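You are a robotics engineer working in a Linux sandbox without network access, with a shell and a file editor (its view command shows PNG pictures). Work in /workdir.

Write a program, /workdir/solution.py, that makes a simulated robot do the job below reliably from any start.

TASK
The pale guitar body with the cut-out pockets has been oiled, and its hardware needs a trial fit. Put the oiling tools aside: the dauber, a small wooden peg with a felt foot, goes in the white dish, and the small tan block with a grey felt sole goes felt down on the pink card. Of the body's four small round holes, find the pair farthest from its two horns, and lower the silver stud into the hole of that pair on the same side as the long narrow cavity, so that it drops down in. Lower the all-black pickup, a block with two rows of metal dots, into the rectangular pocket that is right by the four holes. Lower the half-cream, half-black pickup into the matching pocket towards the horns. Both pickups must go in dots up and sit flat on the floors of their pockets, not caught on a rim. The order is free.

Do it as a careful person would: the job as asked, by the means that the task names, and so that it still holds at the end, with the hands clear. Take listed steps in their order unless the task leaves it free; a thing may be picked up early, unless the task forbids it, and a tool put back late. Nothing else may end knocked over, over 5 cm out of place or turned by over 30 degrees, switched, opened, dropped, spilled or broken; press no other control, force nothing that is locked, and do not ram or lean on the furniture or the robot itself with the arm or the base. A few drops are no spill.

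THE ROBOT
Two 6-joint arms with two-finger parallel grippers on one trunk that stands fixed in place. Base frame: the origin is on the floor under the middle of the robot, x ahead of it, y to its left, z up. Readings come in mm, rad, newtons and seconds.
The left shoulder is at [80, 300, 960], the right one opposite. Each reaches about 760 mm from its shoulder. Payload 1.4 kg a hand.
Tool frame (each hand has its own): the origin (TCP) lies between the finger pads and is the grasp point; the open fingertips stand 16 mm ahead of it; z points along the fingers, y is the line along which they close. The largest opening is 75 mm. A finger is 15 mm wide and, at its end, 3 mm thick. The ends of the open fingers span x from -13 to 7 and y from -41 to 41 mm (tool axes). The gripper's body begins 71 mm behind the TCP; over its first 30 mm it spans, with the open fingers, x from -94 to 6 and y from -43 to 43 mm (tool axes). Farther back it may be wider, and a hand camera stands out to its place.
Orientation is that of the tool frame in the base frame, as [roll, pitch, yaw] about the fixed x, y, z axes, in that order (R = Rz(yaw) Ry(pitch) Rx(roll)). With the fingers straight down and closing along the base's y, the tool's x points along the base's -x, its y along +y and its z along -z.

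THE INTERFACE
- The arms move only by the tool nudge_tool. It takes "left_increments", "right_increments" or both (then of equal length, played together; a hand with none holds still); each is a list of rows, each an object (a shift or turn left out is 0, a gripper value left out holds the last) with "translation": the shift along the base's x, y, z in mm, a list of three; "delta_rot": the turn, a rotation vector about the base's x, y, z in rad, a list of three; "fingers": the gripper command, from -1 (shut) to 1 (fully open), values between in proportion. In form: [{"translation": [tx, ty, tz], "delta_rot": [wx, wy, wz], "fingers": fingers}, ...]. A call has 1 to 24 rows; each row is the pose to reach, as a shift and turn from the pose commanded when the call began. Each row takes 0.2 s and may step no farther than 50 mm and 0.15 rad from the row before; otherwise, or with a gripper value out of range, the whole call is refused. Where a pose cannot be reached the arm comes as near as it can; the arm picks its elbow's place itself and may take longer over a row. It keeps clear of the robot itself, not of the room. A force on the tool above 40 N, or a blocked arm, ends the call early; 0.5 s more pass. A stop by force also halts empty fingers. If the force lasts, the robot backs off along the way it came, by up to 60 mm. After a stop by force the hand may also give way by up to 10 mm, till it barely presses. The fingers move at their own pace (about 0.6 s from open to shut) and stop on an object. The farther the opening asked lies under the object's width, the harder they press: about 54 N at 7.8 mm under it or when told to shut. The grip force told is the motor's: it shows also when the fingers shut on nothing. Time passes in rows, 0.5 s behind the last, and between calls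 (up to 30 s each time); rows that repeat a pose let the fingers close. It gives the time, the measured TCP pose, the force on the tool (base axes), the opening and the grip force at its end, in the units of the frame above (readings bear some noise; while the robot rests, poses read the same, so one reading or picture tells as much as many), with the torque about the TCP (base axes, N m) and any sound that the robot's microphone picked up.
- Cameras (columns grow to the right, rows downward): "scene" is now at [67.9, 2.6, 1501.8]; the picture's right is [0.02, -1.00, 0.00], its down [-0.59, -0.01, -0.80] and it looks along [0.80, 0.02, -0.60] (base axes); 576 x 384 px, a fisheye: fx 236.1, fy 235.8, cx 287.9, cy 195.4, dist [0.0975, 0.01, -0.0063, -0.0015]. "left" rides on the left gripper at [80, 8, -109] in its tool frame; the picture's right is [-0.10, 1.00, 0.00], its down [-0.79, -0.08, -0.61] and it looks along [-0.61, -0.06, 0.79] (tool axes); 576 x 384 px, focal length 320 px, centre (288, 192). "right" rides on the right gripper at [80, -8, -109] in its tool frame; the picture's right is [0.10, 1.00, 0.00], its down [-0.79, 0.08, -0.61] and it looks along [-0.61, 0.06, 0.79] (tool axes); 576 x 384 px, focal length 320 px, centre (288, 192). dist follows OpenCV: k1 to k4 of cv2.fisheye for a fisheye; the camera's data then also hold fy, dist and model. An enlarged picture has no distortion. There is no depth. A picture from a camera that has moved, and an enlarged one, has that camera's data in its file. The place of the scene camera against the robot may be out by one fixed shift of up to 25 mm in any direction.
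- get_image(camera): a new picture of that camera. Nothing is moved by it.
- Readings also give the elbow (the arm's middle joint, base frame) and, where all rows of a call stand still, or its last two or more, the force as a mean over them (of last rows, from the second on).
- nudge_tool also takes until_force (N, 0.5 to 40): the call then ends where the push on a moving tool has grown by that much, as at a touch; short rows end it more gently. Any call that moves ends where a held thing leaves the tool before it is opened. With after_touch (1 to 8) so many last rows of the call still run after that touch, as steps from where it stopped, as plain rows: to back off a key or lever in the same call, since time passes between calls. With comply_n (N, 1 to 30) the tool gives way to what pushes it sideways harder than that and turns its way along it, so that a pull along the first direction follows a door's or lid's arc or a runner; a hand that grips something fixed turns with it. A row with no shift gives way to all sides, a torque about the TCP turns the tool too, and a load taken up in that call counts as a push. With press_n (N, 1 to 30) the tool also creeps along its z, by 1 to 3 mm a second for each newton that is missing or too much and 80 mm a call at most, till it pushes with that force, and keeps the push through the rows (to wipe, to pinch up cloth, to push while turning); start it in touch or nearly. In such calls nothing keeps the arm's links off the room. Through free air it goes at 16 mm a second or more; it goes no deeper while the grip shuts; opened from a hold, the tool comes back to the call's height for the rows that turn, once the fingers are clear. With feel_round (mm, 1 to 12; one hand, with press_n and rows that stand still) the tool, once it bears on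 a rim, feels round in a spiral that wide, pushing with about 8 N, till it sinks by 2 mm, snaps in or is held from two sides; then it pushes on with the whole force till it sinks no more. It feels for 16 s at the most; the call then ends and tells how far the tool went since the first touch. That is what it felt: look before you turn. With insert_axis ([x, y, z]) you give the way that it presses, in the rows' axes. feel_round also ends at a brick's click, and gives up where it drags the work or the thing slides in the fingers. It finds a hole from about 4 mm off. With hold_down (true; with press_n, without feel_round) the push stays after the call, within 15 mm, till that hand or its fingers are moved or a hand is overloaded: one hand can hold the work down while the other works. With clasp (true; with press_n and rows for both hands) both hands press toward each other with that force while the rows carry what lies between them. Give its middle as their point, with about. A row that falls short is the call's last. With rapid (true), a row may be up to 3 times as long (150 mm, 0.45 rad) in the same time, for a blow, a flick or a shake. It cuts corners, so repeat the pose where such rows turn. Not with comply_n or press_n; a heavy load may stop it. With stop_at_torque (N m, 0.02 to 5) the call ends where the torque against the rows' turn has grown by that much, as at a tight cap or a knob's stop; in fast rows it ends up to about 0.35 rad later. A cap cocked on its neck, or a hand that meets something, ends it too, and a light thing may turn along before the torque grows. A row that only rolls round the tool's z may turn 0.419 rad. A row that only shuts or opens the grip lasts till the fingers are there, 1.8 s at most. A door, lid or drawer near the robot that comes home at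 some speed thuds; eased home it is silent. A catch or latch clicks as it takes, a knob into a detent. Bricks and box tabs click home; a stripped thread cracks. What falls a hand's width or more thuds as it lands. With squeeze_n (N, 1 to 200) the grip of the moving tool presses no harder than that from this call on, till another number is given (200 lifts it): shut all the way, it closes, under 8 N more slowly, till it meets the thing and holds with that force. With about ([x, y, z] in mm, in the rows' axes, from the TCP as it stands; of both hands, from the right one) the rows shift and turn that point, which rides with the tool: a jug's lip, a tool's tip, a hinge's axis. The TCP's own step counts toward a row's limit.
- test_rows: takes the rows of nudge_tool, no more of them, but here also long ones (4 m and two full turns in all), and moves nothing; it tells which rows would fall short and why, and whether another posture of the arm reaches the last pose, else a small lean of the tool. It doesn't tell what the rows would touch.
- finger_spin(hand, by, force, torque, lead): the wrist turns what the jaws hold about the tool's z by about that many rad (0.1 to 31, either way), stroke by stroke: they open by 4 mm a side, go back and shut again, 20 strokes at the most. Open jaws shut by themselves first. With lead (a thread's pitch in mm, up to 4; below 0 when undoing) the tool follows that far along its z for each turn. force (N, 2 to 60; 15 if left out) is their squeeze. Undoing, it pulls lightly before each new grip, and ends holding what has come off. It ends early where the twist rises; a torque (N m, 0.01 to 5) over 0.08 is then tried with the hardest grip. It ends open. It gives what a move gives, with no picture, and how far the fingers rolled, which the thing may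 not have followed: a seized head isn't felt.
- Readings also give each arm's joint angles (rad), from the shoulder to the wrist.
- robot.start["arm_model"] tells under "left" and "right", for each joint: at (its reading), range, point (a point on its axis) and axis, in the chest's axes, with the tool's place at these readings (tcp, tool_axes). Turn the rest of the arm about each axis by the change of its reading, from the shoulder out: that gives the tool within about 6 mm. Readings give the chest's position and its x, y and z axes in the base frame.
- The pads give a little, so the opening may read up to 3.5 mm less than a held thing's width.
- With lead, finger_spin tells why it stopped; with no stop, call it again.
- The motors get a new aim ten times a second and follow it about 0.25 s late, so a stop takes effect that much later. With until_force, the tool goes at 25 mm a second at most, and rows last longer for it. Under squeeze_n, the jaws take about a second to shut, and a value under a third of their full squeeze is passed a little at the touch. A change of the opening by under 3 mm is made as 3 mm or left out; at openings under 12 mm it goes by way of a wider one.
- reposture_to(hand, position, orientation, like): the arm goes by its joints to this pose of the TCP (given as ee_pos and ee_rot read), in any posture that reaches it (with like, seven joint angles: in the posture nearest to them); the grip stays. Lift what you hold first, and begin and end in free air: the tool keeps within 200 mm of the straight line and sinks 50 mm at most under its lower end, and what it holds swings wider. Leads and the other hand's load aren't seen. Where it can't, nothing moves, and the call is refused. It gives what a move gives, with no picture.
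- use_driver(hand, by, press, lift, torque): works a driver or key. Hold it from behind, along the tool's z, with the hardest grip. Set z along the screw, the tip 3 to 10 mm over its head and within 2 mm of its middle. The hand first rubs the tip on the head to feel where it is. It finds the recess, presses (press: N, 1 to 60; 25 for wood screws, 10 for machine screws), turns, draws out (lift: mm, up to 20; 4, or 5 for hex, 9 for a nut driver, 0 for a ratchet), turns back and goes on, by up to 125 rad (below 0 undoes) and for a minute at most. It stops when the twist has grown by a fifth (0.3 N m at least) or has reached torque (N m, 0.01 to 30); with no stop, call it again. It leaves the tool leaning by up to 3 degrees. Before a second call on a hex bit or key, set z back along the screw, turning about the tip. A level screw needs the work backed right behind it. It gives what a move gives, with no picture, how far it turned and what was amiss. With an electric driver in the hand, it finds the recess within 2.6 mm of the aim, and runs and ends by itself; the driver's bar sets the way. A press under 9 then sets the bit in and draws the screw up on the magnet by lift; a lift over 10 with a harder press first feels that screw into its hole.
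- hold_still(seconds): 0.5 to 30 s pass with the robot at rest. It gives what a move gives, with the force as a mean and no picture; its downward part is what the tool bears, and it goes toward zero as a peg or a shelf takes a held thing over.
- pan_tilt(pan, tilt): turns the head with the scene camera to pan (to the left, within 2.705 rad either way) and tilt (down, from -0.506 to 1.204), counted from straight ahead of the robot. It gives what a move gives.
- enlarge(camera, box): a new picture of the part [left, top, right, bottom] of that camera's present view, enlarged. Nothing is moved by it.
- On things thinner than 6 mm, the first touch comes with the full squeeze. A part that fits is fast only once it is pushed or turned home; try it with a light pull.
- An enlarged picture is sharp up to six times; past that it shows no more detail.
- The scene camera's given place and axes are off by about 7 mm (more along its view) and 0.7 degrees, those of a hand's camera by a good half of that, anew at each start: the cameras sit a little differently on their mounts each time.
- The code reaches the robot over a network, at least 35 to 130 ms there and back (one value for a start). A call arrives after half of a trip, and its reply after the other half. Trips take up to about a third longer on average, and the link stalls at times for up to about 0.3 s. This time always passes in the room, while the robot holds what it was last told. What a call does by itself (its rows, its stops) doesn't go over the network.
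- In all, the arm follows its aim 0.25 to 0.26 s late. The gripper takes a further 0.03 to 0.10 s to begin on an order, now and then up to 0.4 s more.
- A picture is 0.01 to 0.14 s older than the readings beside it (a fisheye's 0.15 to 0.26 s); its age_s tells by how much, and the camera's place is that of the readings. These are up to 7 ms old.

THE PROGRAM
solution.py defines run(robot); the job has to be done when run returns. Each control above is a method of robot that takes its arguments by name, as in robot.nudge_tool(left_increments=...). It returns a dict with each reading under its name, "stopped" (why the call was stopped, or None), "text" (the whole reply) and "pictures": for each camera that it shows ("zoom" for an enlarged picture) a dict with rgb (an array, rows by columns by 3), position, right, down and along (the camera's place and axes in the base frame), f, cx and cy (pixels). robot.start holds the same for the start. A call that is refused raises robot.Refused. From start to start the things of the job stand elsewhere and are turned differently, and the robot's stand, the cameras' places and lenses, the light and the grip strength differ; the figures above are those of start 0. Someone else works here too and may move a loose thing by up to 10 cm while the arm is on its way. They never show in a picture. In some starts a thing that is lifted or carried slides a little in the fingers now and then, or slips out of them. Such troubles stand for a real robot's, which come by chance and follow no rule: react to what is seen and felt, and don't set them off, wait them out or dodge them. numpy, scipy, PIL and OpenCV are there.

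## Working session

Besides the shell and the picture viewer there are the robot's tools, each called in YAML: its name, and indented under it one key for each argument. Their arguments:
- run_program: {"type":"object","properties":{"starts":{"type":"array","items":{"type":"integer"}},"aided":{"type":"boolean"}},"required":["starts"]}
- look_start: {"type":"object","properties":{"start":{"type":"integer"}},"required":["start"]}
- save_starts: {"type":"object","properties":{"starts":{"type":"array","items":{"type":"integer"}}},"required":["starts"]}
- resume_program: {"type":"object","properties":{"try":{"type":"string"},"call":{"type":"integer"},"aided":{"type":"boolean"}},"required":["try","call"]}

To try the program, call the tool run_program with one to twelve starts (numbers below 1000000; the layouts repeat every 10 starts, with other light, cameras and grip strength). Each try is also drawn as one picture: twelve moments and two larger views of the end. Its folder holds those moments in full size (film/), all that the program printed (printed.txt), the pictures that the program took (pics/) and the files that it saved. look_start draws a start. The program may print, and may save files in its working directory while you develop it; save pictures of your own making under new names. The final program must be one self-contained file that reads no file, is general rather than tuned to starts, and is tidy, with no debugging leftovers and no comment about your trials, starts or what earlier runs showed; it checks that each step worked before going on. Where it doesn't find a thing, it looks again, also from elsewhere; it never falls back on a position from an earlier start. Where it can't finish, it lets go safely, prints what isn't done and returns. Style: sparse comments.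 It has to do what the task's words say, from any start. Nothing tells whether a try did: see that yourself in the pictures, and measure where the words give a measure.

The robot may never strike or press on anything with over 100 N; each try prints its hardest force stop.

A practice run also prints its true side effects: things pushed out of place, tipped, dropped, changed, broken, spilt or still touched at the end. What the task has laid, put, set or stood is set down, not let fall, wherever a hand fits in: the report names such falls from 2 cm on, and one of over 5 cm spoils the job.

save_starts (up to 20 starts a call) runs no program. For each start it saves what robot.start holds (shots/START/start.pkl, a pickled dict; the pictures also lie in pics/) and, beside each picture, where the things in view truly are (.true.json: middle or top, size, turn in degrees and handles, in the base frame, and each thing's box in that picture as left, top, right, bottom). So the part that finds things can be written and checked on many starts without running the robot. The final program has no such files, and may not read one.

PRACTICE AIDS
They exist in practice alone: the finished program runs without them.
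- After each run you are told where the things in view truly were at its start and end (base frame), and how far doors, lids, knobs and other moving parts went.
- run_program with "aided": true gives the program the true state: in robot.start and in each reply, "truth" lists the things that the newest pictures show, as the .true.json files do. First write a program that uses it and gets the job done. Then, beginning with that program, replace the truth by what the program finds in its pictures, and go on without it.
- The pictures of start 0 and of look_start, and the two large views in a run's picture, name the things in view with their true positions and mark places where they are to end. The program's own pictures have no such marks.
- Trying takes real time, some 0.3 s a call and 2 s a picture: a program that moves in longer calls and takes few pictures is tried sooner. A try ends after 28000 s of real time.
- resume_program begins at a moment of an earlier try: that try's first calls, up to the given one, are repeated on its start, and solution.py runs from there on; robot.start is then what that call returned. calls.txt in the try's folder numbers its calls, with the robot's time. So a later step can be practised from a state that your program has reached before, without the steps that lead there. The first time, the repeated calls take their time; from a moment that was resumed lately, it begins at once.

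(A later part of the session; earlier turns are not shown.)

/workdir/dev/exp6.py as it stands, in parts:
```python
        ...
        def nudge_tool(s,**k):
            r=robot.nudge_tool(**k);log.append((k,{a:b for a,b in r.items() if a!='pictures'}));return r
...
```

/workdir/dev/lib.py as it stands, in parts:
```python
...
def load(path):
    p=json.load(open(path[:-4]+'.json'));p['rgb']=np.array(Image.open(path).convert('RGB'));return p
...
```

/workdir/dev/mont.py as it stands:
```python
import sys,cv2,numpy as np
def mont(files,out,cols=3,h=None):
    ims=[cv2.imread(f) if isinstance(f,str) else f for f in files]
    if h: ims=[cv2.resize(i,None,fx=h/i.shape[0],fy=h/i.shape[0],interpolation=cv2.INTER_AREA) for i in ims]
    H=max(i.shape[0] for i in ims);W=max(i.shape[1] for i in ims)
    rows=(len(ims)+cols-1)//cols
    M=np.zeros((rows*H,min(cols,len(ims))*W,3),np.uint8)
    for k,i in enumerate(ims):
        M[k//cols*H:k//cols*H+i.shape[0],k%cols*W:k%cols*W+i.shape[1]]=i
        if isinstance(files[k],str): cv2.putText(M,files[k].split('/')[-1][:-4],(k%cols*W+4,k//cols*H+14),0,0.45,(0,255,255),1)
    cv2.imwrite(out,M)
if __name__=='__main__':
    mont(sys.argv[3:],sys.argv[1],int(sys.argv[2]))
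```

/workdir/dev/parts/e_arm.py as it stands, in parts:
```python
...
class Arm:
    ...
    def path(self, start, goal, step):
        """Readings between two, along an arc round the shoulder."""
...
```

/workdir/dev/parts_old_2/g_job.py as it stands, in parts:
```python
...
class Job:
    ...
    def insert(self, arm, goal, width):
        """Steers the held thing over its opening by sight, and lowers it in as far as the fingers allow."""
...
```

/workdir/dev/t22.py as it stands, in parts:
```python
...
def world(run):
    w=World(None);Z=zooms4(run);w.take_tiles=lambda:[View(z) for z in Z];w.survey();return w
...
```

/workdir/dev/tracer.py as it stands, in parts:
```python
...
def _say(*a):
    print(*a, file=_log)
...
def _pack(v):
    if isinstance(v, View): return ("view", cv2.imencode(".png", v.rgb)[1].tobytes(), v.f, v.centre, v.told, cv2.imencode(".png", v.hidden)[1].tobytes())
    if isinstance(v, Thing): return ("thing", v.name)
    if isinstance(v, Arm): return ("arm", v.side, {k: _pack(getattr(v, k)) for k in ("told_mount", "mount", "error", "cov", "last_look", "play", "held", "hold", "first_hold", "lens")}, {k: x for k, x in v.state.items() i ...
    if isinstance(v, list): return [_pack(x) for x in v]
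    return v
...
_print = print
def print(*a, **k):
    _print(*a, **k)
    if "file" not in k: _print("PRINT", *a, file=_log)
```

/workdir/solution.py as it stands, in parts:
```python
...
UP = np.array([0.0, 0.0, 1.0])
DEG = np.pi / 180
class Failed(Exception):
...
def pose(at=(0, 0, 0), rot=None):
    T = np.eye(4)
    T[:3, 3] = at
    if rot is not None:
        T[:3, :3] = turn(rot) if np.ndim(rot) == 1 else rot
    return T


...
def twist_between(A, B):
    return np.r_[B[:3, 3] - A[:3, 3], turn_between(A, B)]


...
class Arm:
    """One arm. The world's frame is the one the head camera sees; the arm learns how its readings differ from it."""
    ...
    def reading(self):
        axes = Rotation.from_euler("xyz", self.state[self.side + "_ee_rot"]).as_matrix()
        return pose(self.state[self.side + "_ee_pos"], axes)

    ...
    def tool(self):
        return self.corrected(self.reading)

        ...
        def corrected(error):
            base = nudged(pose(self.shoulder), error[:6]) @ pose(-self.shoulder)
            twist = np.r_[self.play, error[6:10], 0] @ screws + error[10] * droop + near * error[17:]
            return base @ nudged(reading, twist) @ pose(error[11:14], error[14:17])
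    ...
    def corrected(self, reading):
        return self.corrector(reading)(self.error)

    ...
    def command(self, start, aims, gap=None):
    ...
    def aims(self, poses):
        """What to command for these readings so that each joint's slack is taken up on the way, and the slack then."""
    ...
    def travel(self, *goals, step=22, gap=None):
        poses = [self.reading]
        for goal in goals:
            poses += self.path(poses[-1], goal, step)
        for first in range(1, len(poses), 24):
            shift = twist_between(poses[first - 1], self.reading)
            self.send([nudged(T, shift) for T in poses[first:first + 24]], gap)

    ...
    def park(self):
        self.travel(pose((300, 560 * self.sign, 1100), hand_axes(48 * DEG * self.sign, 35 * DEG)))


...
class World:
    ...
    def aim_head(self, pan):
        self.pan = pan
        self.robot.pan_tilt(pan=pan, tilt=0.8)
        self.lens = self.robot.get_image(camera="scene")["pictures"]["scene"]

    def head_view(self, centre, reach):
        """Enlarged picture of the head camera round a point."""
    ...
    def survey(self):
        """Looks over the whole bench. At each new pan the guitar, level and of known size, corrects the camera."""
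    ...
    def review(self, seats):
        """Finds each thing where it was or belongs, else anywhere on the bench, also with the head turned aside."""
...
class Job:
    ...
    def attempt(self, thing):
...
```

View /workdir/dev/v.png

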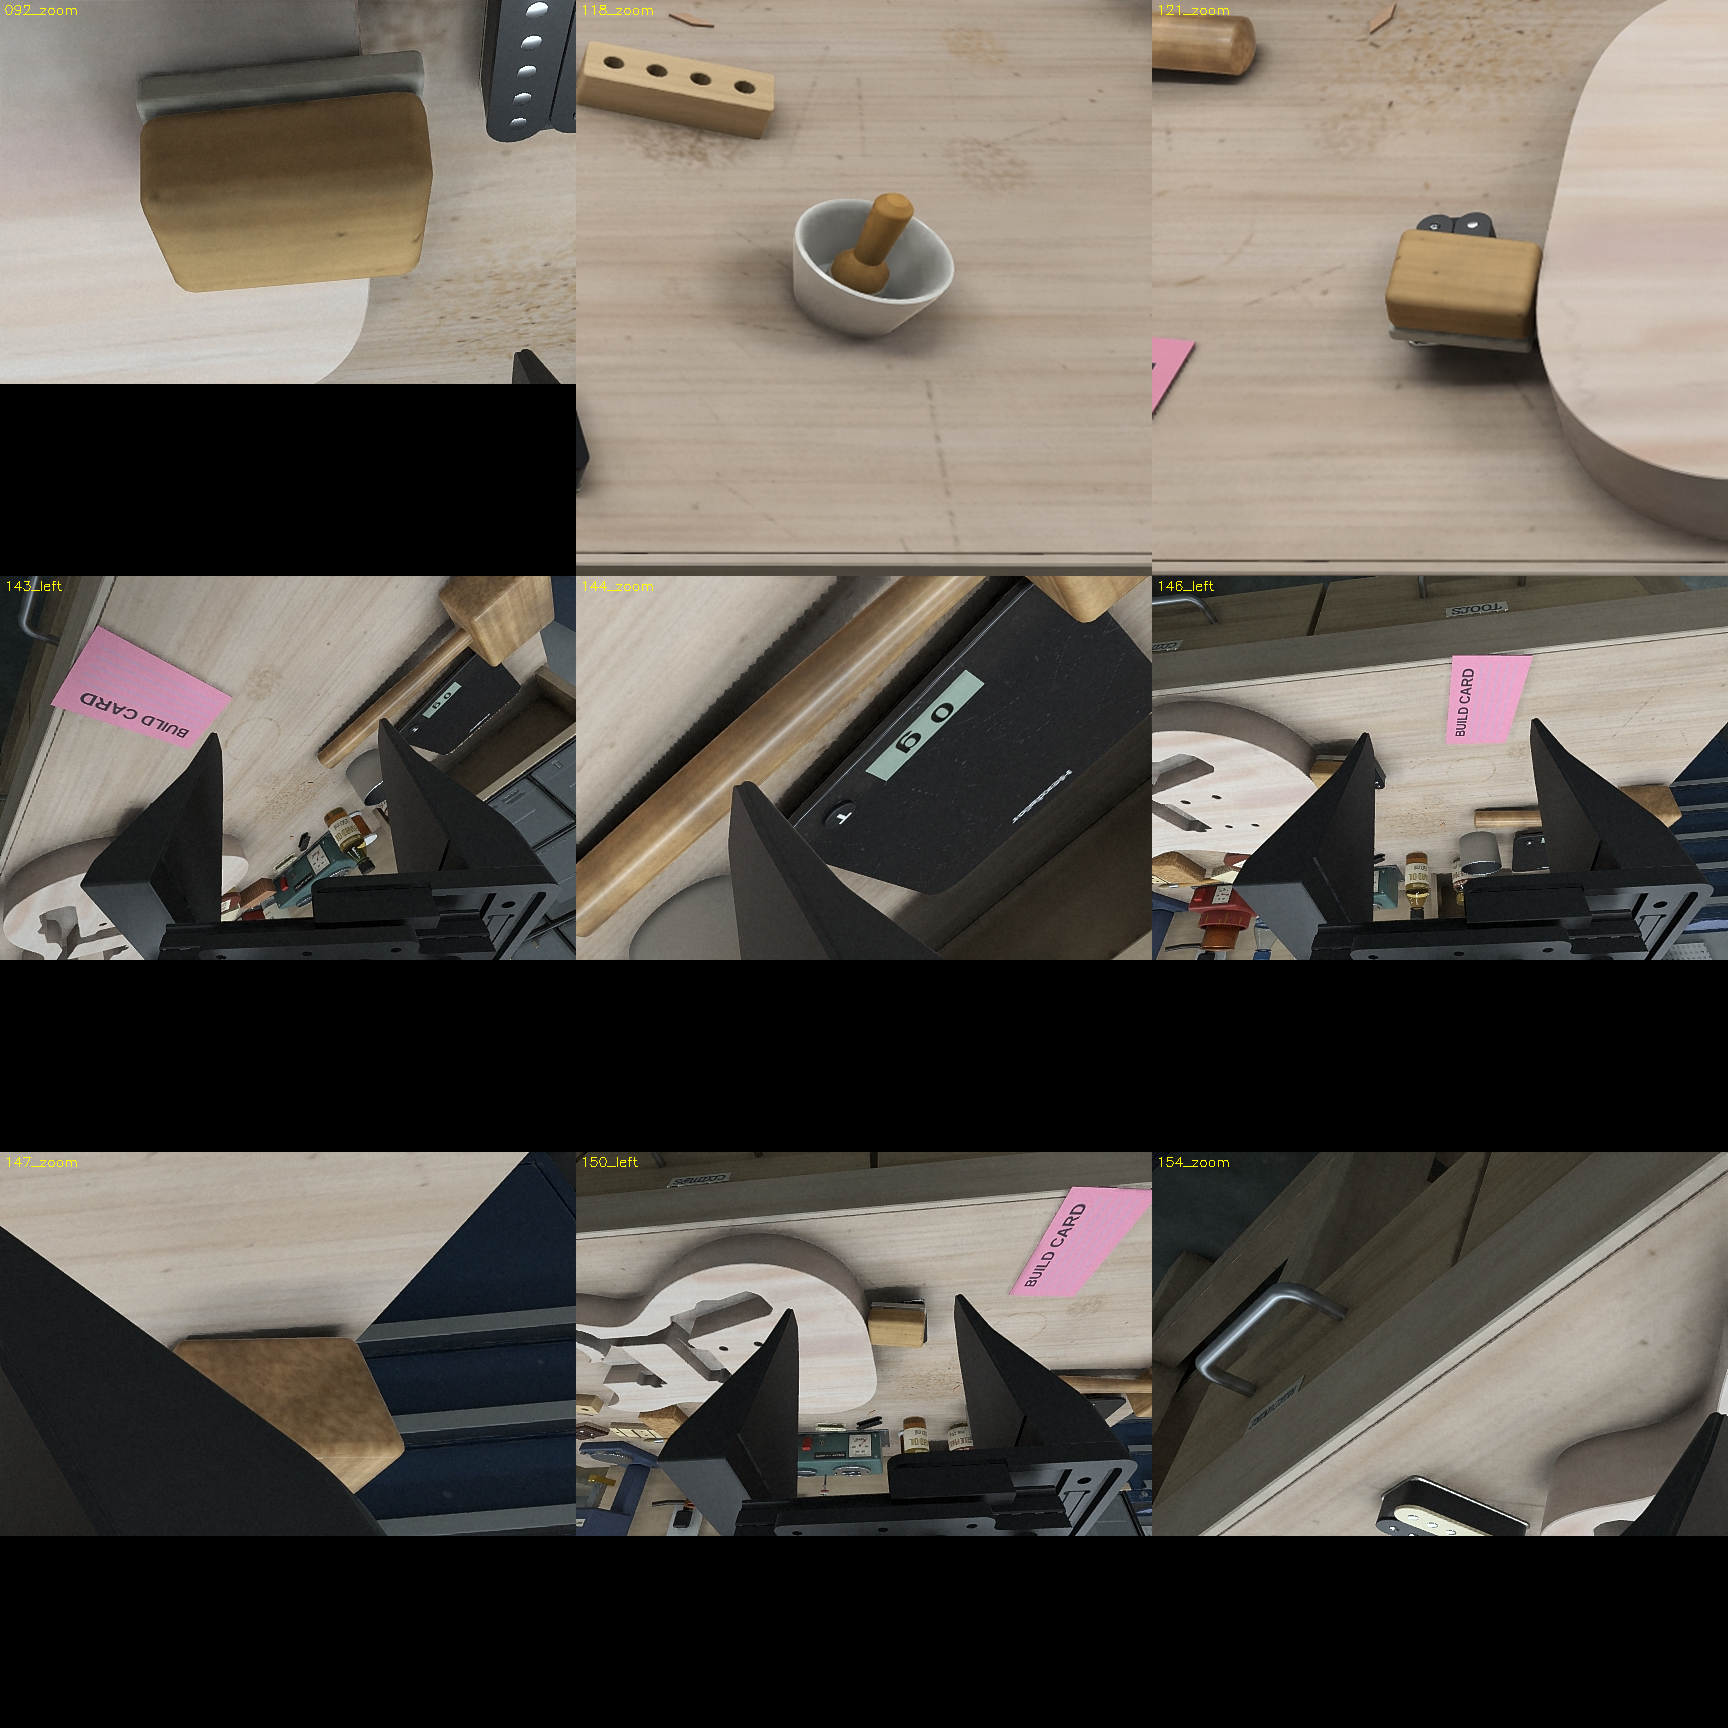

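```bash
cd /workdir/runs/053_start94/pics; ls *.png | sed -n 76,175p | tr '\n' ' '; python3 - <<'E'
import cv2,glob,json
import sys;sys.path.insert(0,'/workdir/dev')
from mont import mont
fs=sorted(glob.glob('*_scene.png'))[2:14]
ims=[]
for f in fs:
    i=cv2.imread(f)[90:290,100:400];i=cv2.resize(i,None,fx=1.5,fy=1.5,interpolation=cv2.INTER_CUBIC);cv2.putText(i,f,(4,14),0,.5,(0,255,255));ims.append(i)
mont(ims,'/workdir/dev/v.png',4)
E
cat ../printed.txt
```

```text
159_right.png 162_right.png 163_zoom.png 165_right.png 168_right.png 173_scene.png 174_zoom.png 175_zoom.png 176_zoom.png 177_zoom.png 178_zoom.png 179_zoom.png 180_zoom.png 181_zoom.png 182_zoom.png 183_zoom.png 184_zoom.png 186_scene.png 187_zoom.png 188_zoom.png 189_zoom.png 190_zoom.png 191_zoom.png 193_scene.png 194_zoom.png 195_zoom.png 196_zoom.png 197_zoom.png 198_zoom.png 200_left.png 203_left.png 204_zoom.png 206_left.png 207_zoom.png 209_left.png 214_right.png 217_right.png 218_zoom.png 220_right.png 222_right.png 227_scene.png 228_zoom.png 229_zoom.png 230_zoom.png 231_zoom.png 232_zoom.png 233_zoom.png 234_zoom.png 235_zoom.png 236_zoom.png 237_zoom.png 238_zoom.png 240_scene.png 241_zoom.png 242_zoom.png 243_zoom.png 244_zoom.png 245_zoom.png 247_scene.png 248_zoom.png 249_zoom.png 250_zoom.png 251_zoom.png 252_zoom.png 253_zoom.png 255_scene.png 256_zoom.png 257_zoom.png 258_zoom.png 259_zoom.png 260_zoom.png 261_zoom.png 262_zoom.png 263_zoom.png 264_zoom.png 265_zoom.png 266_zoom.png 268_scene.png 269_zoom.png 270_zoom.png 271_zoom.png 272_zoom.png 273_zoom.png 275_scene.png 276_zoom.png 277_zoom.png 278_zoom.png 279_zoom.png 280_zoom.png 282_scene.png 283_zoom.png 284_zoom.png 285_zoom.png 286_zoom.png 287_zoom.png 288_zoom.png 289_zoom.png 290_zoom.png 291_zoom.png 292_zoom.png the left arm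 was stopped: stopped in row 7 (left hand): the held thing left the tool; the commanded pose is now the measured one
the felt block slipped out of the fingers
the black pickup is not to be seen
no arm can bring the felt block to its place
the black pickup is not to be seen
no arm can bring the felt block to its place
no arm can bring the felt block to its place
no arm can bring the felt block to its place
no arm can bring the felt block to its place
no arm can bring the felt block to its place
no arm can bring the felt block to its place
Not in place: felt block, black pickup
```

View /workdir/dev/v.png

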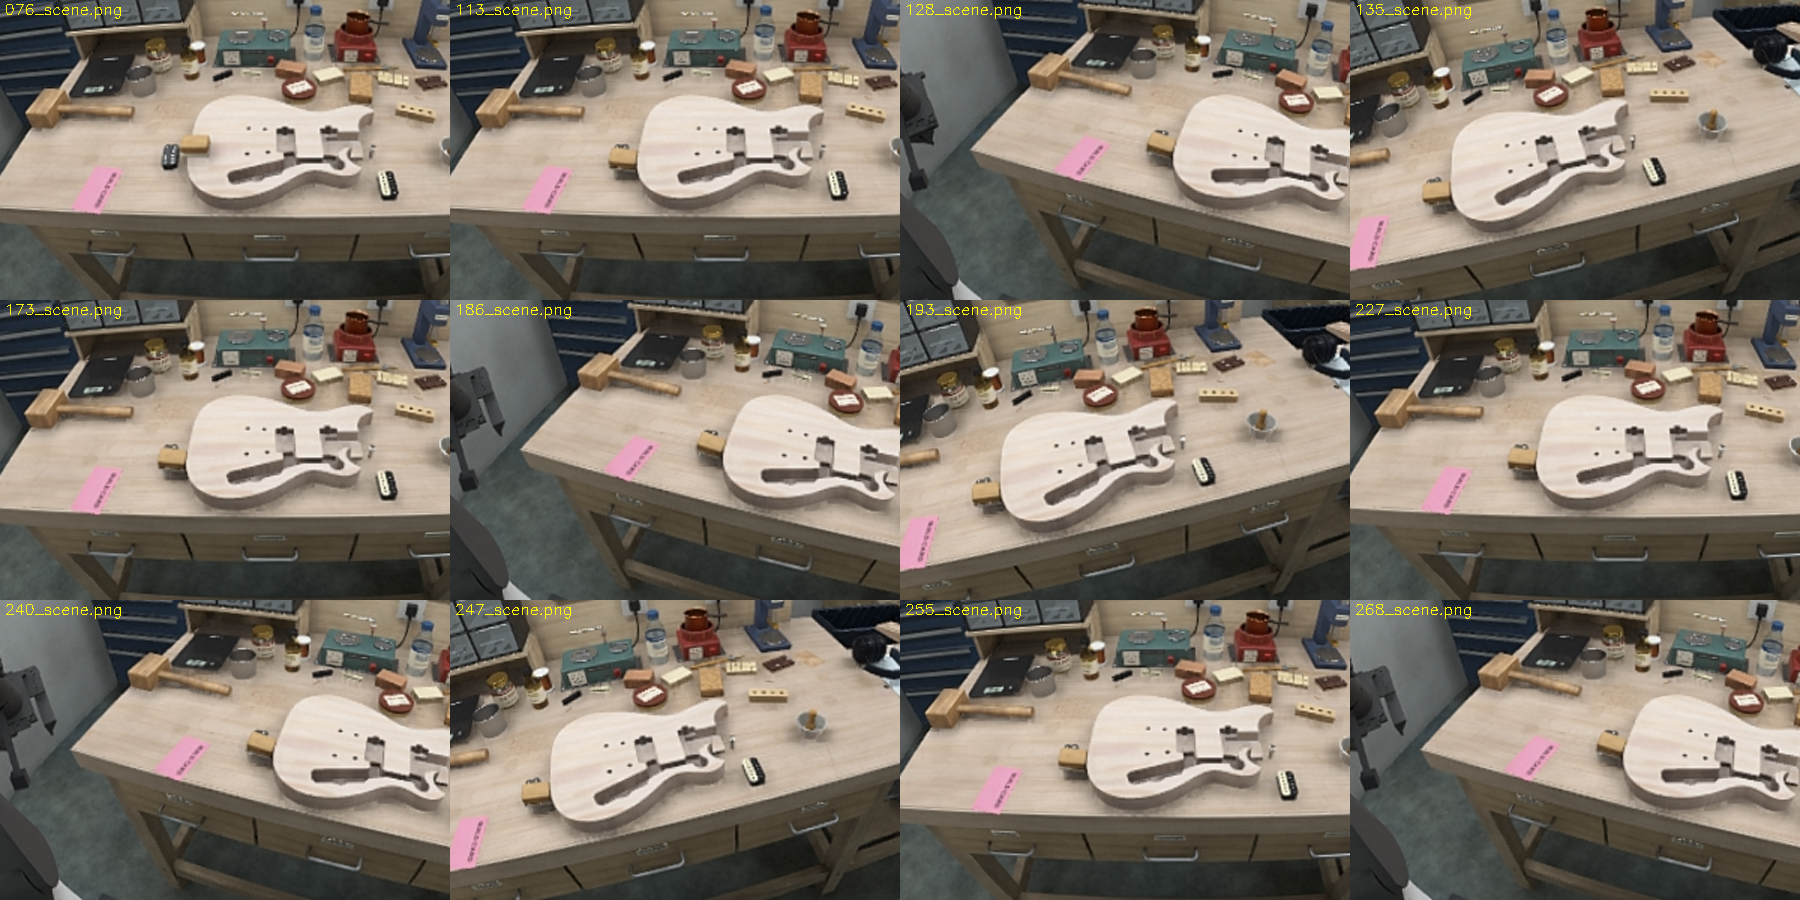

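```bash
cd /workdir/runs; for d in */; do if grep -q "slipped\|left the tool" $d/printed.txt 2>/dev/null; then echo "$d: $(grep -c 'left the tool' $d/printed.txt) $(grep 'slipped' $d/printed.txt | tr '\n' ';') $(grep 'left the tool' $d/printed.txt | sed 's/.*stopped in \(row [0-9]*\).*/\1/' | tr '\n' ' ') | $(tail -1 $d/printed.txt | cut -c1-80)"; fi; done; ls | wc -l; ls | sed 's/_.*//' | uniq -c | tr '\n' ' '
```

```text
039_start53/: 1 the cream and black pickup slipped out of the fingers; row 4  | Everything is in place.
040_start55/: 1 the cream and black pickup slipped out of the fingers; row 4  | Everything is in place.
041_start63/: 1 the cream and black pickup slipped out of the fingers; row 4  | Everything is in place.
048_start88/: 1 the cream and black pickup slipped out of the fingers; row 4  | Everything is in place.
048_start90/: 2 the cream and black pickup slipped out of the fingers;the cream and black pickup slipped out of the fingers; row 6 row 4  | Everything is in place.
053_start93/: 1 the cream and black pickup slipped out of the fingers; row 4  | Everything is in place.
053_start94/: 1 the felt block slipped out of the fingers; row 7  | Not in place: felt block, black pickup
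174
      1 002       1 003       3 004       3 005       2 006       1 007       1 008      10 009       1 010       1 011       1 012       1 013       2 014       1 015       2 016       4 017       2 018       3 019       2 020       2 021       2 022       2 023       1 024       1 025       1 026       1 027       1 028       1 029       1 030       1 031       1 032       2 033       4 034       2 035       2 036       6 037       6 038      12 039       8 040       8 041       8 042       8 043       2 044       6 045       6 046       6 047       8 048       4 049       4 050       3 051       4 052       8 053 
```

```bash
cd /workdir/runs; for d in 039_start53 040_start55 041_start63 048_start88 048_start90; do echo == $d; grep -B4 -A1 "send.*left the tool" $d/trace.txt | cut -c1-230; done
```

```text
== 039_start53
  thing cream and black pickup #55 share 0.97 hits 463 moved(cam) [ 0.1 -0.4  0.3] [0.1 0.1 0. ] [-110.1 -210.5  -42. ] yaw -0.5 lean 0.0 True 
    send r 4 t 213.1 miss [-0.5 -0.3 -0.9] gap 51.8 F [-0.8, 1.2, 0.8] room 0.98 [-117.  -210.9  -18.9] head -0.5 tilt 47.4 roll -0.1  
    send r 2 t 215.1 miss [0.  0.1 0. ] gap 33.4 F [-0.1, 0.3, 2.0] room 0.98 [-117.  -210.8  -18.9] head -0.5 tilt 47.4 roll 0.0  
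take ok
    send r 4 t 217.6 miss [-0.6 -0.9  1.8] gap 0.0 F [0.7, 0.1, 0.2] room 1.14 [-117.6 -211.7   39. ] head -0.4 tilt 47.6 roll 0.1 stopped in row 4 (right hand): the held thing left the tool; the commanded pose is now the measured
put the right arm was stopped: stopped in row 4 (right hand): the held thing left the tool; the commanded pose is now the measured one
== 040_start55
    send r 4 t 164.9 miss [0.5 1.2 0.3] gap 51.5 F [-0.7, -1.0, 1.5] room 1.05 [-115.8 -212.5  -16.1] head -0.9 tilt 30.1 roll -0.1  
    send r 4 t 166.3 miss [-0.1  0.1 -0.8] gap 51.5 F [-2.0, -0.8, 0.0] room 1.05 [-116.3 -211.4  -17.7] head -0.7 tilt 29.8 roll -0.1  
    send r 2 t 167.6 miss [0.1 0.4 0. ] gap 33.5 F [-2.1, -0.2, -0.1] room 1.05 [-116.2 -211.   -17.7] head -0.6 tilt 29.8 roll -0.1  
take ok
    send r 4 t 169.6 miss [ 0.  -0.6 -2.6] gap 0.0 F [0.0, -0.4, -0.4] room 1.16 [-116.2 -211.2   51.7] head -0.7 tilt 29.9 roll 0.1 stopped in row 4 (right hand): the held thing left the tool; the commanded pose is now the measur
put the right arm was stopped: stopped in row 4 (right hand): the held thing left the tool; the commanded pose is now the measured one
== 041_start63
    send r 4 t 149.8 miss [ 0.7 -1.3  0.2] gap 52.1 F [1.9, 0.9, 2.0] room 0.97 [-116.6 -211.9  -18.2] head -0.8 tilt 48.0 roll -0.2  
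    send r 4 t 151.1 miss [-0.7 -0.3 -1.1] gap 52.1 F [-4.0, -1.4, -1.6] room 0.97 [-117.8 -211.3  -19.9] head -0.7 tilt 47.2 roll -0.3  
    send r 2 t 152.3 miss [-0.2  0.6  0.3] gap 33.4 F [-2.6, 0.9, 0.3] room 0.98 [-118.  -210.7  -19.6] head -0.4 tilt 47.1 roll 0.0  
take ok
    send r 4 t 154.4 miss [1.6 1.  2.7] gap 0.0 F [-0.2, 0.4, 0.0] room 1.20 [-116.4 -209.7   55.1] head -0.3 tilt 47.4 roll 0.3 stopped in row 4 (right hand): the held thing left the tool; the commanded pose is now the measured o
put the right arm was stopped: stopped in row 4 (right hand): the held thing left the tool; the commanded pose is now the measured one
== 048_start88
    send r 4 t 168.4 miss [ 0.4  0.5 -1.1] gap 52.1 F [4.4, 0.8, 0.9] room 0.99 [-116.1 -210.6  -19. ] head -0.2 tilt 35.1 roll 0.1  
    send r 4 t 169.8 miss [ 0.4 -0.4  1.8] gap 52.1 F [5.2, 1.2, -1.2] room 1.00 [-115.9 -211.4  -16.1] head -0.7 tilt 34.8 roll 0.0  
    send r 2 t 171.1 miss [ 0.3 -0.8  0.1] gap 33.3 F [2.8, 0.8, -0.4] room 1.00 [-115.6 -212.2  -16. ] head -0.7 tilt 34.8 roll -0.1  
take ok
    send r 4 t 173.2 miss [ 0.4  0.3 -2.3] gap 0.0 F [-1.4, 0.9, 0.2] room 1.20 [-115.3 -211.9   53.8] head -0.8 tilt 34.6 roll -0.1 stopped in row 4 (right hand): the held thing left the tool; the commanded pose is now the measur
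put the right arm was stopped: stopped in row 4 (right hand): the held thing left the tool; the commanded pose is now the measured one
== 048_start90
    send r 2 t 156.4 miss [0.7 0.  0.2] gap 33.3 F [0.3, 0.5, 3.1] room 1.02 [-116.5 -210.7  -18.6] head -0.3 tilt 42.7 roll 0.3  
take ok
    send r 4 t 157.9 miss [-4.3 -1.  -5.8] gap 33.0 F [-3.6, 0.6, -3.9] room 1.21 [-120.7 -211.7   47.5] head -0.3 tilt 41.2 roll 0.4  
    send r 4 t 159.4 miss [0.2 2.6 1. ] gap 33.0 F [5.9, 0.2, -0.2] room 1.20 [-117.  -210.6   53.3] head -0.3 tilt 42.3 roll 0.2  
    send r 8 t 161.5 miss [-28.2 -41.3   2.8] gap 0.0 F [0.2, 1.3, 0.8] room 0.78 [ -46.5 -138.6   56.5] head 0.4 tilt 43.5 roll -0.0 stopped in row 6 (right hand): the held thing left the tool; the commanded pose is now the measu
put the right arm was stopped: stopped in row 6 (right hand): the held thing left the tool; the commanded pose is now the measured one
--
    send r 4 t 191.8 miss [ 2.8 -0.5  1.2] gap 52.4 F [-1.8, 0.1, -2.0] room 1.17 [ -64.9 -196.8  -17.6] head 5.2 tilt 43.0 roll -0.1  
    send r 4 t 193.2 miss [-0.5  0.  -0.3] gap 52.4 F [3.6, 0.0, 0.8] room 1.17 [ -67.2 -196.4  -18.6] head 5.3 tilt 42.3 roll -0.0  
    send r 2 t 194.3 miss [-0.3  0.4 -0.2] gap 33.3 F [0.0, 0.2, 1.2] room 1.17 [ -67.5 -197.   -18.8] head 5.5 tilt 42.3 roll -0.0  
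take ok
    send r 4 t 196.0 miss [ 0.3  0.5 -0.5] gap 0.0 F [-0.2, -0.2, -2.1] room 0.95 [ -67.2 -196.5   52.7] head 5.4 tilt 42.4 roll -0.0 stopped in row 4 (right hand): the held thing left the tool; the commanded pose is now the measu
put the right arm was stopped: stopped in row 4 (right hand): the held thing left the tool; the commanded pose is now the measured one
```

```bash
cd /workdir/runs; cat /workdir/dev/t31.out | cut -c1-220 | head -8; grep "^1" /workdir/dev/t31.log; ls 053_start94/film; for d in 04[238]_* 053*; do echo "$d $(grep -c 'not where' $d/printed.txt) $(grep 'not where' $d/printed.txt | tr '\n' ';')"; done | grep -v " 0 $"
```

```text
1 0.2 165 g[619. -56.] moved black : | daube r17[0.1 0.1] | felt  l59[0.1 0.2] | cream r34[0.1 0.1] | black FAIL picks 0 at [769. 363.] yaw 167 rel [150. 419.] | stud r13[0.2 0.2] l13[0.1 0.0]
00_0s.png
01_49s.png
02_129s.png
03_195s.png
04_275s.png
05_406s.png
06_444s.png
07_513s.png
08_556s.png
09_585s.png
10_758s.png
11_788s.png
042_start70 1 the black pickup is not where it was;
042_start72 1 the felt block is not where it was;
042_start74 1 the black pickup is not where it was;
043_start81 1 the felt block is not where it was;
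048_start84 1 the black pickup is not where it was;
053_start91 1 the black pickup is not where it was;
053_start95 1 the cream and black pickup is not where it was;
```

```bash
cd /workdir/dev; pkill -f t31.py; wc -l t31.log; cp -r parts parts_old_9; cat exp24.py; python3 - <<'E'
import json,glob
f=sorted(glob.glob('/workdir/shots/4/pics/*scene.true.json'))[0]
t=json.load(open(f));print(type(t), t.keys() if isinstance(t,dict) else '')
for k,v in (t.items() if isinstance(t,dict) else [('',t)]):
    print(k, json.dumps(v)[:1500])
E
```

```text
118 t31.log
_inspect=World.inspect
_blind=[None]
def inspect(self,thing,T,arm):
    if _blind[0] is None:
        k=int(abs(self.guitar[1,3])*10+self.guitar[0,3]*10)%3
        _blind[0]=(("stud","pink card"),("black pickup","white dish"),("dauber","cream and black pickup"))[k]
        print("head is blind to",_blind[0])
    if arm is None and thing.name in _blind[0] and not (thing.grips and thing.done): return T,0
    return _inspect(self,thing,T,arm)
World.inspect=inspect
Thing.done=False
_lg=Job.let_go
def let_go(self,arm,T):
    arm.held.done=True;_lg(self,arm,T)
Job.let_go=let_go
<class 'dict'> dict_keys(['time_s', 'things'])
time_s 0.0
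things [{"name": "bridge stud", "centre": [600.0, -200.0, 918.0], "size": [13.0, 13.0, 36.0], "yaw": -90.0, "tilt": 0, "foot_top_z": [900.0, 937.0], "box": [406, 191, 413, 201]}, {"name": "lower tailpiece hole", "top": [572.0, 78.0, 916.0], "size": [10.0, 10.0], "yaw": -15.0}, {"name": "felt oil dauber", "centre": [614.0, -113.0, 943.0], "size": [28.0, 27.0, 64.0], "yaw": -90.0, "tilt": 0, "foot_top_z": [911.0, 975.0], "box": [380, 172, 391, 191]}, {"name": "felt waxing block", "centre": [580.0, 190.0, 958.0], "size": [60.0, 40.0, 32.0], "yaw": -90.0, "tilt": 0, "foot_top_z": [942.0, 974.0], "box": [280, 152, 302, 170]}, {"name": "build card", "centre": [502.0, 415.0, 901.0], "size": [127.0, 76.0, 2.0], "yaw": 172.0, "tilt": 0, "foot_top_z": [900.0, 902.0], "box": [199, 159, 225, 189]}, {"name": "black pickup", "centre": [593.0, 260.0, 910.0], "size": [34.0, 67.0, 20.0], "yaw": 95.0, "tilt": 0, "foot_top_z": [900.0, 919.0], "box": [265, 156, 280, 173]}, {"name": "bridge pickup pocket", "top": [613.0, -5.0, 924.0], "size": [38.0, 72.0], "yaw": -90.0}, {"name": "cream striped pickup", "centre": [510.0, -220.0, 910.0], "size": [34.0, 67.0, 20.0], "yaw": -90.0, "tilt": 0, "foot_top_z": [900.0, 919.0], "box": [407, 210, 421, 234]}, {"name": "neck pickup pocket", "top": [614.0, -103.0, 924.0], "size": [38.0, 72.0], "yaw": -90.0}, {"name": "hardware drawer", "centre": [650.0, -360.0, 740.0], "handles": [[418.0, -360.0, 755.0]], "moves": "slides", "axis": [-1.0, 0.0, 0.0], "now": 0.0, "shut
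```

```bash
cd /workdir/dev; cat > drop.py <<'E'


# ======== experiment: let things fall while they are carried
_rng = [None]; _drops = Counter(); _pending = [None]; _fell = []
DROPS = 1
NAMES = {"dauber": "felt oil dauber", "felt block": "felt waxing block", "cream and black pickup": "cream striped pickup", "black pickup": "black pickup", "stud": "bridge stud"}
WHICH = set(NAMES)
_cross = Job.cross
def cross(self, arm, goal, gap=None):
    if _rng[0] is None: _rng[0] = np.random.default_rng(int(abs(self.world.guitar[:3, 3].sum()) * 1000))
    th = arm.held
    if th and th.name in WHICH and _drops[th] < DROPS and not getattr(self, "_out", 0):
        _drops[th] += 1
        _pending[0] = (arm.tool[:3, 3].copy(), _rng[0].uniform(0.05, 0.95) * np.linalg.norm((goal - arm.tool)[:2, 3]))
    try: return _cross(self, arm, goal, gap)
    finally: _pending[0] = None
Job.cross = cross
_send = Arm.send
def send(self, poses, gap=None):
    if _pending[0] is not None and self.held:
        at, far = _pending[0]
        k = next((k for k, T in enumerate(poses) if np.linalg.norm(self.corrected(T)[:2, 3] - at[:2]) > far), None)
        if k is not None:
            _pending[0] = None
            poses = poses[:k + 2]
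            aims, self.slack = self.aims(poses)
            rows = [{"translation": t[:3].tolist(), "delta_rot": t[3:].tolist()} for t in (twist_between(self.reading, a) for a in aims)]
            for r in rows[max(k - 1, 0):]: r["fingers"] = float(min((self.gap + 5) / 37.5 - 1, 1))
            self.state = self.robot.nudge_tool(**{self.side + "_increments": rows})
            _fell.append((self.held, self.tool))
            self.command(self.reading, [self.reading] * 2); self.command(self.reading, [self.reading] * 2, 0)
            raise Failed("DROP")
    return _send(self, poses, gap)
Arm.send = send
def _true(job, th):
    t = job.robot.get_image(camera="scene").get("truth") or []
    if isinstance(t, dict): t = t["things"]
    return next((x for x in t if x["name"] == NAMES[th.name]), None)
E
cat > exp25.py <<'E'
def work(self):
    w = self.world
    for arm in self.arms:
        arm.travel(pose(arm.reading[:3, 3] + [-15, 0, 110], arm.reading[:3, :3])); arm.park()
    w.review(self.seats)
    for k, th in enumerate(self.order):
        if th.T is None: continue
        n = len(_fell)
        try: self.attempt(th)
        except Failed as why: _say(why)
        w.aim_head(0.0); w.survey()
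        if len(_fell) == n: continue
        t = _true(self, th)
        _print(th.name[:6], t and (t["centre"], t["tilt"]), end="; ")
        at = np.array(t["centre"]) - [569, 0, 0] * np.zeros(3) if t else _fell[-1][1][:3, 3] * [1, 1, 0] + [0, 0, 920]
        close = w.head_view(at, 110)
        _pk.dump(dict(name=th.name, true=t, tool=_fell[-1][1], guitar=w.guitar, eye_error=w.eye_error, things={x.name: x.T for x in w.things}, plan=_pack(w.plan), tint=np.float16(w.plan.tint), close=_pack(close)), open("drop_%d.pkl" % k, "wb"))
        if t: th.T = pose(np.r_[at[:2], t["foot_top_z"][1] - th.shape.points[:, 2].max()], (t["yaw"] + 90) * DEG * UP)
Job.work = work
def print(*a, **k): _say("PRINT", *a)
E
cat parts/*.py tracer.py drop.py exp25.py > ../solution.py
```

```text
(no output)
```

run_program:
  starts: [200,201,202,203,204,205,206,207]
  aided: true

```text
start 200: the program crashed; ended at 2 s after 1 calls; force stops 0; side effects: none; picture: runs/054_start200/film.png
truly, at the start (base frame, mm): lower tailpiece hole top [572.0, 28.0, 916.0], turned -15.0 degrees; felt oil dauber middle [614.0, -163.0, 943.0], turned -90.0 degrees; white oil dish middle [670.0, -356.0, 918.0], turned 178.0 degrees; felt waxing block middle [580.0, 140.0, 958.0], turned -90.0 degrees; build card middle [491.0, 444.0, 901.0], turned -108.0 degrees; black pickup middle [562.0, 267.0, 910.0], turned 22.0 degrees; bridge pickup pocket top [613.0, -55.0, 924.0], turned -90.0 degrees; cream striped pickup middle [510.0, -270.0, 910.0], turned -90.0 degrees; neck pickup pocket top [614.0, -153.0, 924.0], turned -90.0 degrees; tool drawer middle [650.0, 370.0, 740.0], slid to 0.0 (shut 0.0, open 360.0); hardware drawer middle [650.0, -410.0, 740.0], slid to 0.0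 (shut 0.0, open 360.0); drilled stud holder middle [755.0, -400.0, 911.0], turned -108.0 degrees; guitar body middle [619.0, -56.0, 921.0], turned -90.0 degrees; clamp drawer middle [650.0, -20.0, 740.0], slid to 0.0 (shut 0.0, open 360.0)
truly, at the end (base frame, mm): lower tailpiece hole top [572.0, 28.0, 916.0], turned -15.0 degrees; felt oil dauber middle [614.0, -163.0, 943.0], turned -90.0 degrees; white oil dish middle [670.0, -356.0, 918.0], turned 178.0 degrees; felt waxing block middle [580.0, 140.0, 958.0], turned -90.0 degrees; build card middle [491.0, 444.0, 901.0], turned -108.0 degrees; black pickup middle [562.0, 267.0, 910.0], turned 22.0 degrees; bridge pickup pocket top [613.0, -55.0, 924.0], turned -90.0 degrees; cream striped pickup middle [510.0, -270.0, 910.0], turned -90.0 degrees; neck pickup pocket top [614.0, -153.0, 924.0], turned -90.0 degrees; hardware drawer middle [650.0, -410.0, 740.0], slid to 0.0 (shut 0.0, open 360.0); drilled stud holder middle [755.0, -400.0, 911.0], turned -108.0 degrees; tool drawer middle [650.0, 370.0, 740.0], slid to 0.0 (shut 0.0, open 360.0); guitar body middle [619.0, -56.0, 921.0], turned -90.0 degrees; clamp drawer middle [650.0, -20.0, 740.0], slid to 0.0 (shut 0.0, open 360.0)
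truly, parts that move: tool drawer slides from 0 (shut) to 360 (open) mm: 0 at the start, 0 to 0 on the way, 0 at the end; hardware drawer slides from 0 (shut) to 360 (open) mm: 0 at the start, 0 to 0 on the way, 0 at the end; clamp drawer slides from 0 (shut) to 360 (open) mm: 0 at the start, 0 to 0 on the way, 0 at the end
k): _say("PRINT", *a)
                        ~~~~^^^^^^^^^^^^^
  File "solution.py", line 1531, in _say
    print(*a, file=_log)
    ~~~~~^^^^^^^^^^^^^^^
  File "solution.py", line 1674, in print
    def print(*a, **k): _say("PRINT", *a)
                        ~~~~^^^^^^^^^^^^^
  File "solution.py", line 1531, in _say
    print(*a, file=_log)
    ~~~~~^^^^^^^^^^^^^^^
  File "solution.py", line 1674, in print
    def print(*a, **k): _say("PRINT", *a)
                        ~~~~^^^^^^^^^^^^^
  File "solution.py", line 1531, in _say
    print(*a, file=_log)
    ~~~~~^^^^^^^^^^^^^^^
  File "solution.py", line 1674, in print
    def print(*a, **k): _say("PRINT", *a)
                        ~~~~^^^^^^^^^^^^^
  File "solution.py", line 1531, in _say
    print(*a, file=_log)
    ~~~~~^^^^^^^^^^^^^^^
  File "solution.py", line 1674, in print
    def print(*a, **k): _say("PRINT", *a)
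                        ~~~~^^^^^^^^^^^^^
  File "solution.py", line 1531, in _say
    print(*a, file=_log)
    ~~~~~^^^^^^^^^^^^^^^
  File "solution.py", line 1674, in print
    def print(*a, **k): _say("PRINT", *a)
                        ~~~~^^^^^^^^^^^^^
  File "solution.py", line 1531, in _say
    print(*a, file=_log)
    ~~~~~^^^^^^^^^^^^^^^
  File "solution.py", line 1674, in print
    def print(*a, **k): _say("PRINT", *a)
                        ~~~~^^^^^^^^^^^^^
  File "solution.py", line 1531, in _say
    print(*a, file=_log)
    ~~~~~^^^^^^^^^^^^^^^
  File "solution.py", line 1674, in print
    def print(*a, **k): _say("PRINT", *a)
                        ~~~~^^^^^^^^^^^^^
  File "solution.py", line 1531, in _say
    print(*a, file=_log)
    ~~~~~^^^^^^^^^^^^^^^
  File "solution.py", line 1674, in print
    def print(*a, **k): _say("PRINT", *a)
                        ~~~~^^^^^^^^^^^^^
  File "solution.py", line 1531, in _say
    print(*a, file=_log)
    ~~~~~^^^^^^^^^^^^^^^
  File "solution.py", line 1674, in print
    def print(*a, **k): _say("PRINT", *a)
                        ~~~~^^^^^^^^^^^^^
  File "solution.py", line 1531, in _say
    print(*a, file=_log)
    ~~~~~^^^^^^^^^^^^^^^
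  File "solution.py", line 1674, in print
    def print(*a, **k): _say("PRINT", *a)
                        ~~~~^^^^^^^^^^^^^
  File "solution.py", line 1531, in _say
    print(*a, file=_log)
    ~~~~~^^^^^^^^^^^^^^^
  File "solution.py", line 1674, in print
    def print(*a, **k): _say("PRINT", *a)
                        ~~~~^^^^^^^^^^^^^
RecursionError: maximum recursion depth exceeded

start 201: the program crashed; ended at 2 s after 1 calls; force stops 0; side effects: none; picture: runs/054_start201/film.png
truly, at the start (base frame, mm): bridge stud middle [550.0, -250.0, 918.0], turned -90.0 degrees; lower tailpiece hole top [522.0, 28.0, 916.0], turned -15.0 degrees; felt oil dauber middle [564.0, -163.0, 943.0], turned -90.0 degrees; felt waxing block middle [530.0, 140.0, 958.0], turned -90.0 degrees; build card middle [460.0, 447.0, 901.0], turned 138.0 degrees; black pickup middle [567.0, 328.0, 910.0], turned -121.0 degrees; bridge pickup pocket top [563.0, -55.0, 924.0], turned -90.0 degrees; cream striped pickup middle [460.0, -270.0, 910.0], turned -90.0 degrees; neck pickup pocket top [564.0, -153.0, 924.0], turned -90.0 degrees; tool drawer middle [600.0, 370.0, 740.0], slid to 0.0 (shut 0.0, open 360.0); hardware drawer middle [600.0, -410.0, 740.0], slid to 0.0 (shut 0.0, open 360.0); guitar body middle [569.0, -56.0, 921.0], turned -90.0 degrees; drilled stud holder middle [705.0, -400.0, 911.0], turned -108.0 degrees; clamp drawer middle [600.0, -20.0, 740.0], slid to 0.0 (shut 0.0, open 360.0)
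truly, at the end (base frame, mm): bridge stud middle [550.0, -250.0, 918.0], turned -90.0 degrees; lower tailpiece hole top [522.0, 28.0, 916.0], turned -15.0 degrees; felt oil dauber middle [564.0, -163.0, 943.0], turned -90.0 degrees; felt waxing block middle [530.0, 140.0, 958.0], turned -90.0 degrees; build card middle [460.0, 447.0, 901.0], turned 138.0 degrees; black pickup middle [567.0, 328.0, 910.0], turned -121.0 degrees; bridge pickup pocket top [563.0, -55.0, 924.0], turned -90.0 degrees; cream striped pickup middle [460.0, -270.0, 910.0], turned -90.0 degrees; neck pickup pocket top [564.0, -153.0, 924.0], turned -90.0 degrees; hardware drawer middle [600.0, -410.0, 740.0], slid to 0.0 (shut 0.0, open 360.0); guitar body middle [569.0, -56.0, 921.0], turned -90.0 degrees; drilled stud holder middle [705.0, -400.0, 911.0], turned -108.0 degrees; tool drawer middle [600.0, 370.0, 740.0], slid to 0.0 (shut 0.0, open 360.0); clamp drawer middle [600.0, -20.0, 740.0], slid to 0.0 (shut 0.0, open 360.0)
truly, parts that move: tool drawer slides from 0 (shut) to 360 (open) mm: 0 at the start, 0 to 0 on the way, 0 at the end; hardware drawer slides from 0 (shut) to 360 (open) mm: 0 at the start, 0 to 0 on the way, 0 at the end; clamp drawer slides from 0 (shut) to 360 (open) mm: 0 at the start, 0 to 0 on the way, 0 at the end
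k): _say("PRINT", *a)
                        ~~~~^^^^^^^^^^^^^
  File "solution.py", line 1531, in _say
    print(*a, file=_log)
    ~~~~~^^^^^^^^^^^^^^^
  File "solution.py", line 1674, in print
    def print(*a, **k): _say("PRINT", *a)
                        ~~~~^^^^^^^^^^^^^
  File "solution.py", line 1531, in _say
    print(*a, file=_log)
    ~~~~~^^^^^^^^^^^^^^^
  File "solution.py", line 1674, in print
    def print(*a, **k): _say("PRINT", *a)
                        ~~~~^^^^^^^^^^^^^
  File "solution.py", line 1531, in _say
    print(*a, file=_log)
    ~~~~~^^^^^^^^^^^^^^^
  File "solution.py", line 1674, in print
    def print(*a, **k): _say("PRINT", *a)
                        ~~~~^^^^^^^^^^^^^
  File "solution.py", line 1531, in _say
    print(*a, file=_log)
    ~~~~~^^^^^^^^^^^^^^^
  File "solution.py", line 1674, in print
    def print(*a, **k): _say("PRINT", *a)
                        ~~~~^^^^^^^^^^^^^
  File "solution.py", line 1531, in _say
    print(*a, file=_log)
    ~~~~~^^^^^^^^^^^^^^^
  File "solution.py", line 1674, in print
    def print(*a, **k): _say("PRINT", *a)
                        ~~~~^^^^^^^^^^^^^
  File "solution.py", line 1531, in _say
    print(*a, file=_log)
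    ~~~~~^^^^^^^^^^^^^^^
  File "solution.py", line 1674, in print
    def print(*a, **k): _say("PRINT", *a)
                        ~~~~^^^^^^^^^^^^^
  File "solution.py", line 1531, in _say
    print(*a, file=_log)
    ~~~~~^^^^^^^^^^^^^^^
  File "solution.py", line 1674, in print
    def print(*a, **k): _say("PRINT", *a)
                        ~~~~^^^^^^^^^^^^^
  File "solution.py", line 1531, in _say
    print(*a, file=_log)
    ~~~~~^^^^^^^^^^^^^^^
  File "solution.py", line 1674, in print
    def print(*a, **k): _say("PRINT", *a)
                        ~~~~^^^^^^^^^^^^^
  File "solution.py", line 1531, in _say
    print(*a, file=_log)
    ~~~~~^^^^^^^^^^^^^^^
  File "solution.py", line 1674, in print
    def print(*a, **k): _say("PRINT", *a)
                        ~~~~^^^^^^^^^^^^^
  File "solution.py", line 1531, in _say
    print(*a, file=_log)
    ~~~~~^^^^^^^^^^^^^^^
  File "solution.py", line 1674, in print
    def print(*a, **k): _say("PRINT", *a)
                        ~~~~^^^^^^^^^^^^^
  File "solution.py", line 1531, in _say
    print(*a, file=_log)
    ~~~~~^^^^^^^^^^^^^^^
  File "solution.py", line 1674, in print
    def print(*a, **k): _say("PRINT", *a)
                        ~~~~^^^^^^^^^^^^^
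RecursionError: maximum recursion depth exceeded

start 202: the program crashed; ended at 2 s after 1 calls; force stops 0; side effects: none; picture: runs/054_start202/film.png
truly, at the start (base frame, mm): bridge stud middle [550.0, -250.0, 918.0], turned -90.0 degrees; lower tailpiece hole top [522.0, 28.0, 916.0], turned -15.0 degrees; felt oil dauber middle [564.0, -163.0, 943.0], turned -90.0 degrees; felt waxing block middle [530.0, 140.0, 958.0], turned -90.0 degrees; black pickup middle [474.0, 311.0, 910.0], turned -49.0 degrees; bridge pickup pocket top [563.0, -55.0, 924.0], turned -90.0 degrees; cream striped pickup middle [460.0, -270.0, 910.0], turned -90.0 degrees; neck pickup pocket top [564.0, -153.0, 924.0], turned -90.0 degrees; tool drawer middle [600.0, 370.0, 740.0], slid to 0.0 (shut 0.0, open 360.0); hardware drawer middle [600.0, -410.0, 740.0], slid to 0.0 (shut 0.0, open 360.0); guitar body middle [569.0, -56.0, 921.0], turned -90.0 degrees; drilled stud holder middle [705.0, -400.0, 911.0], turned -108.0 degrees; clamp drawer middle [600.0, -20.0, 740.0], slid to 0.0 (shut 0.0, open 360.0)
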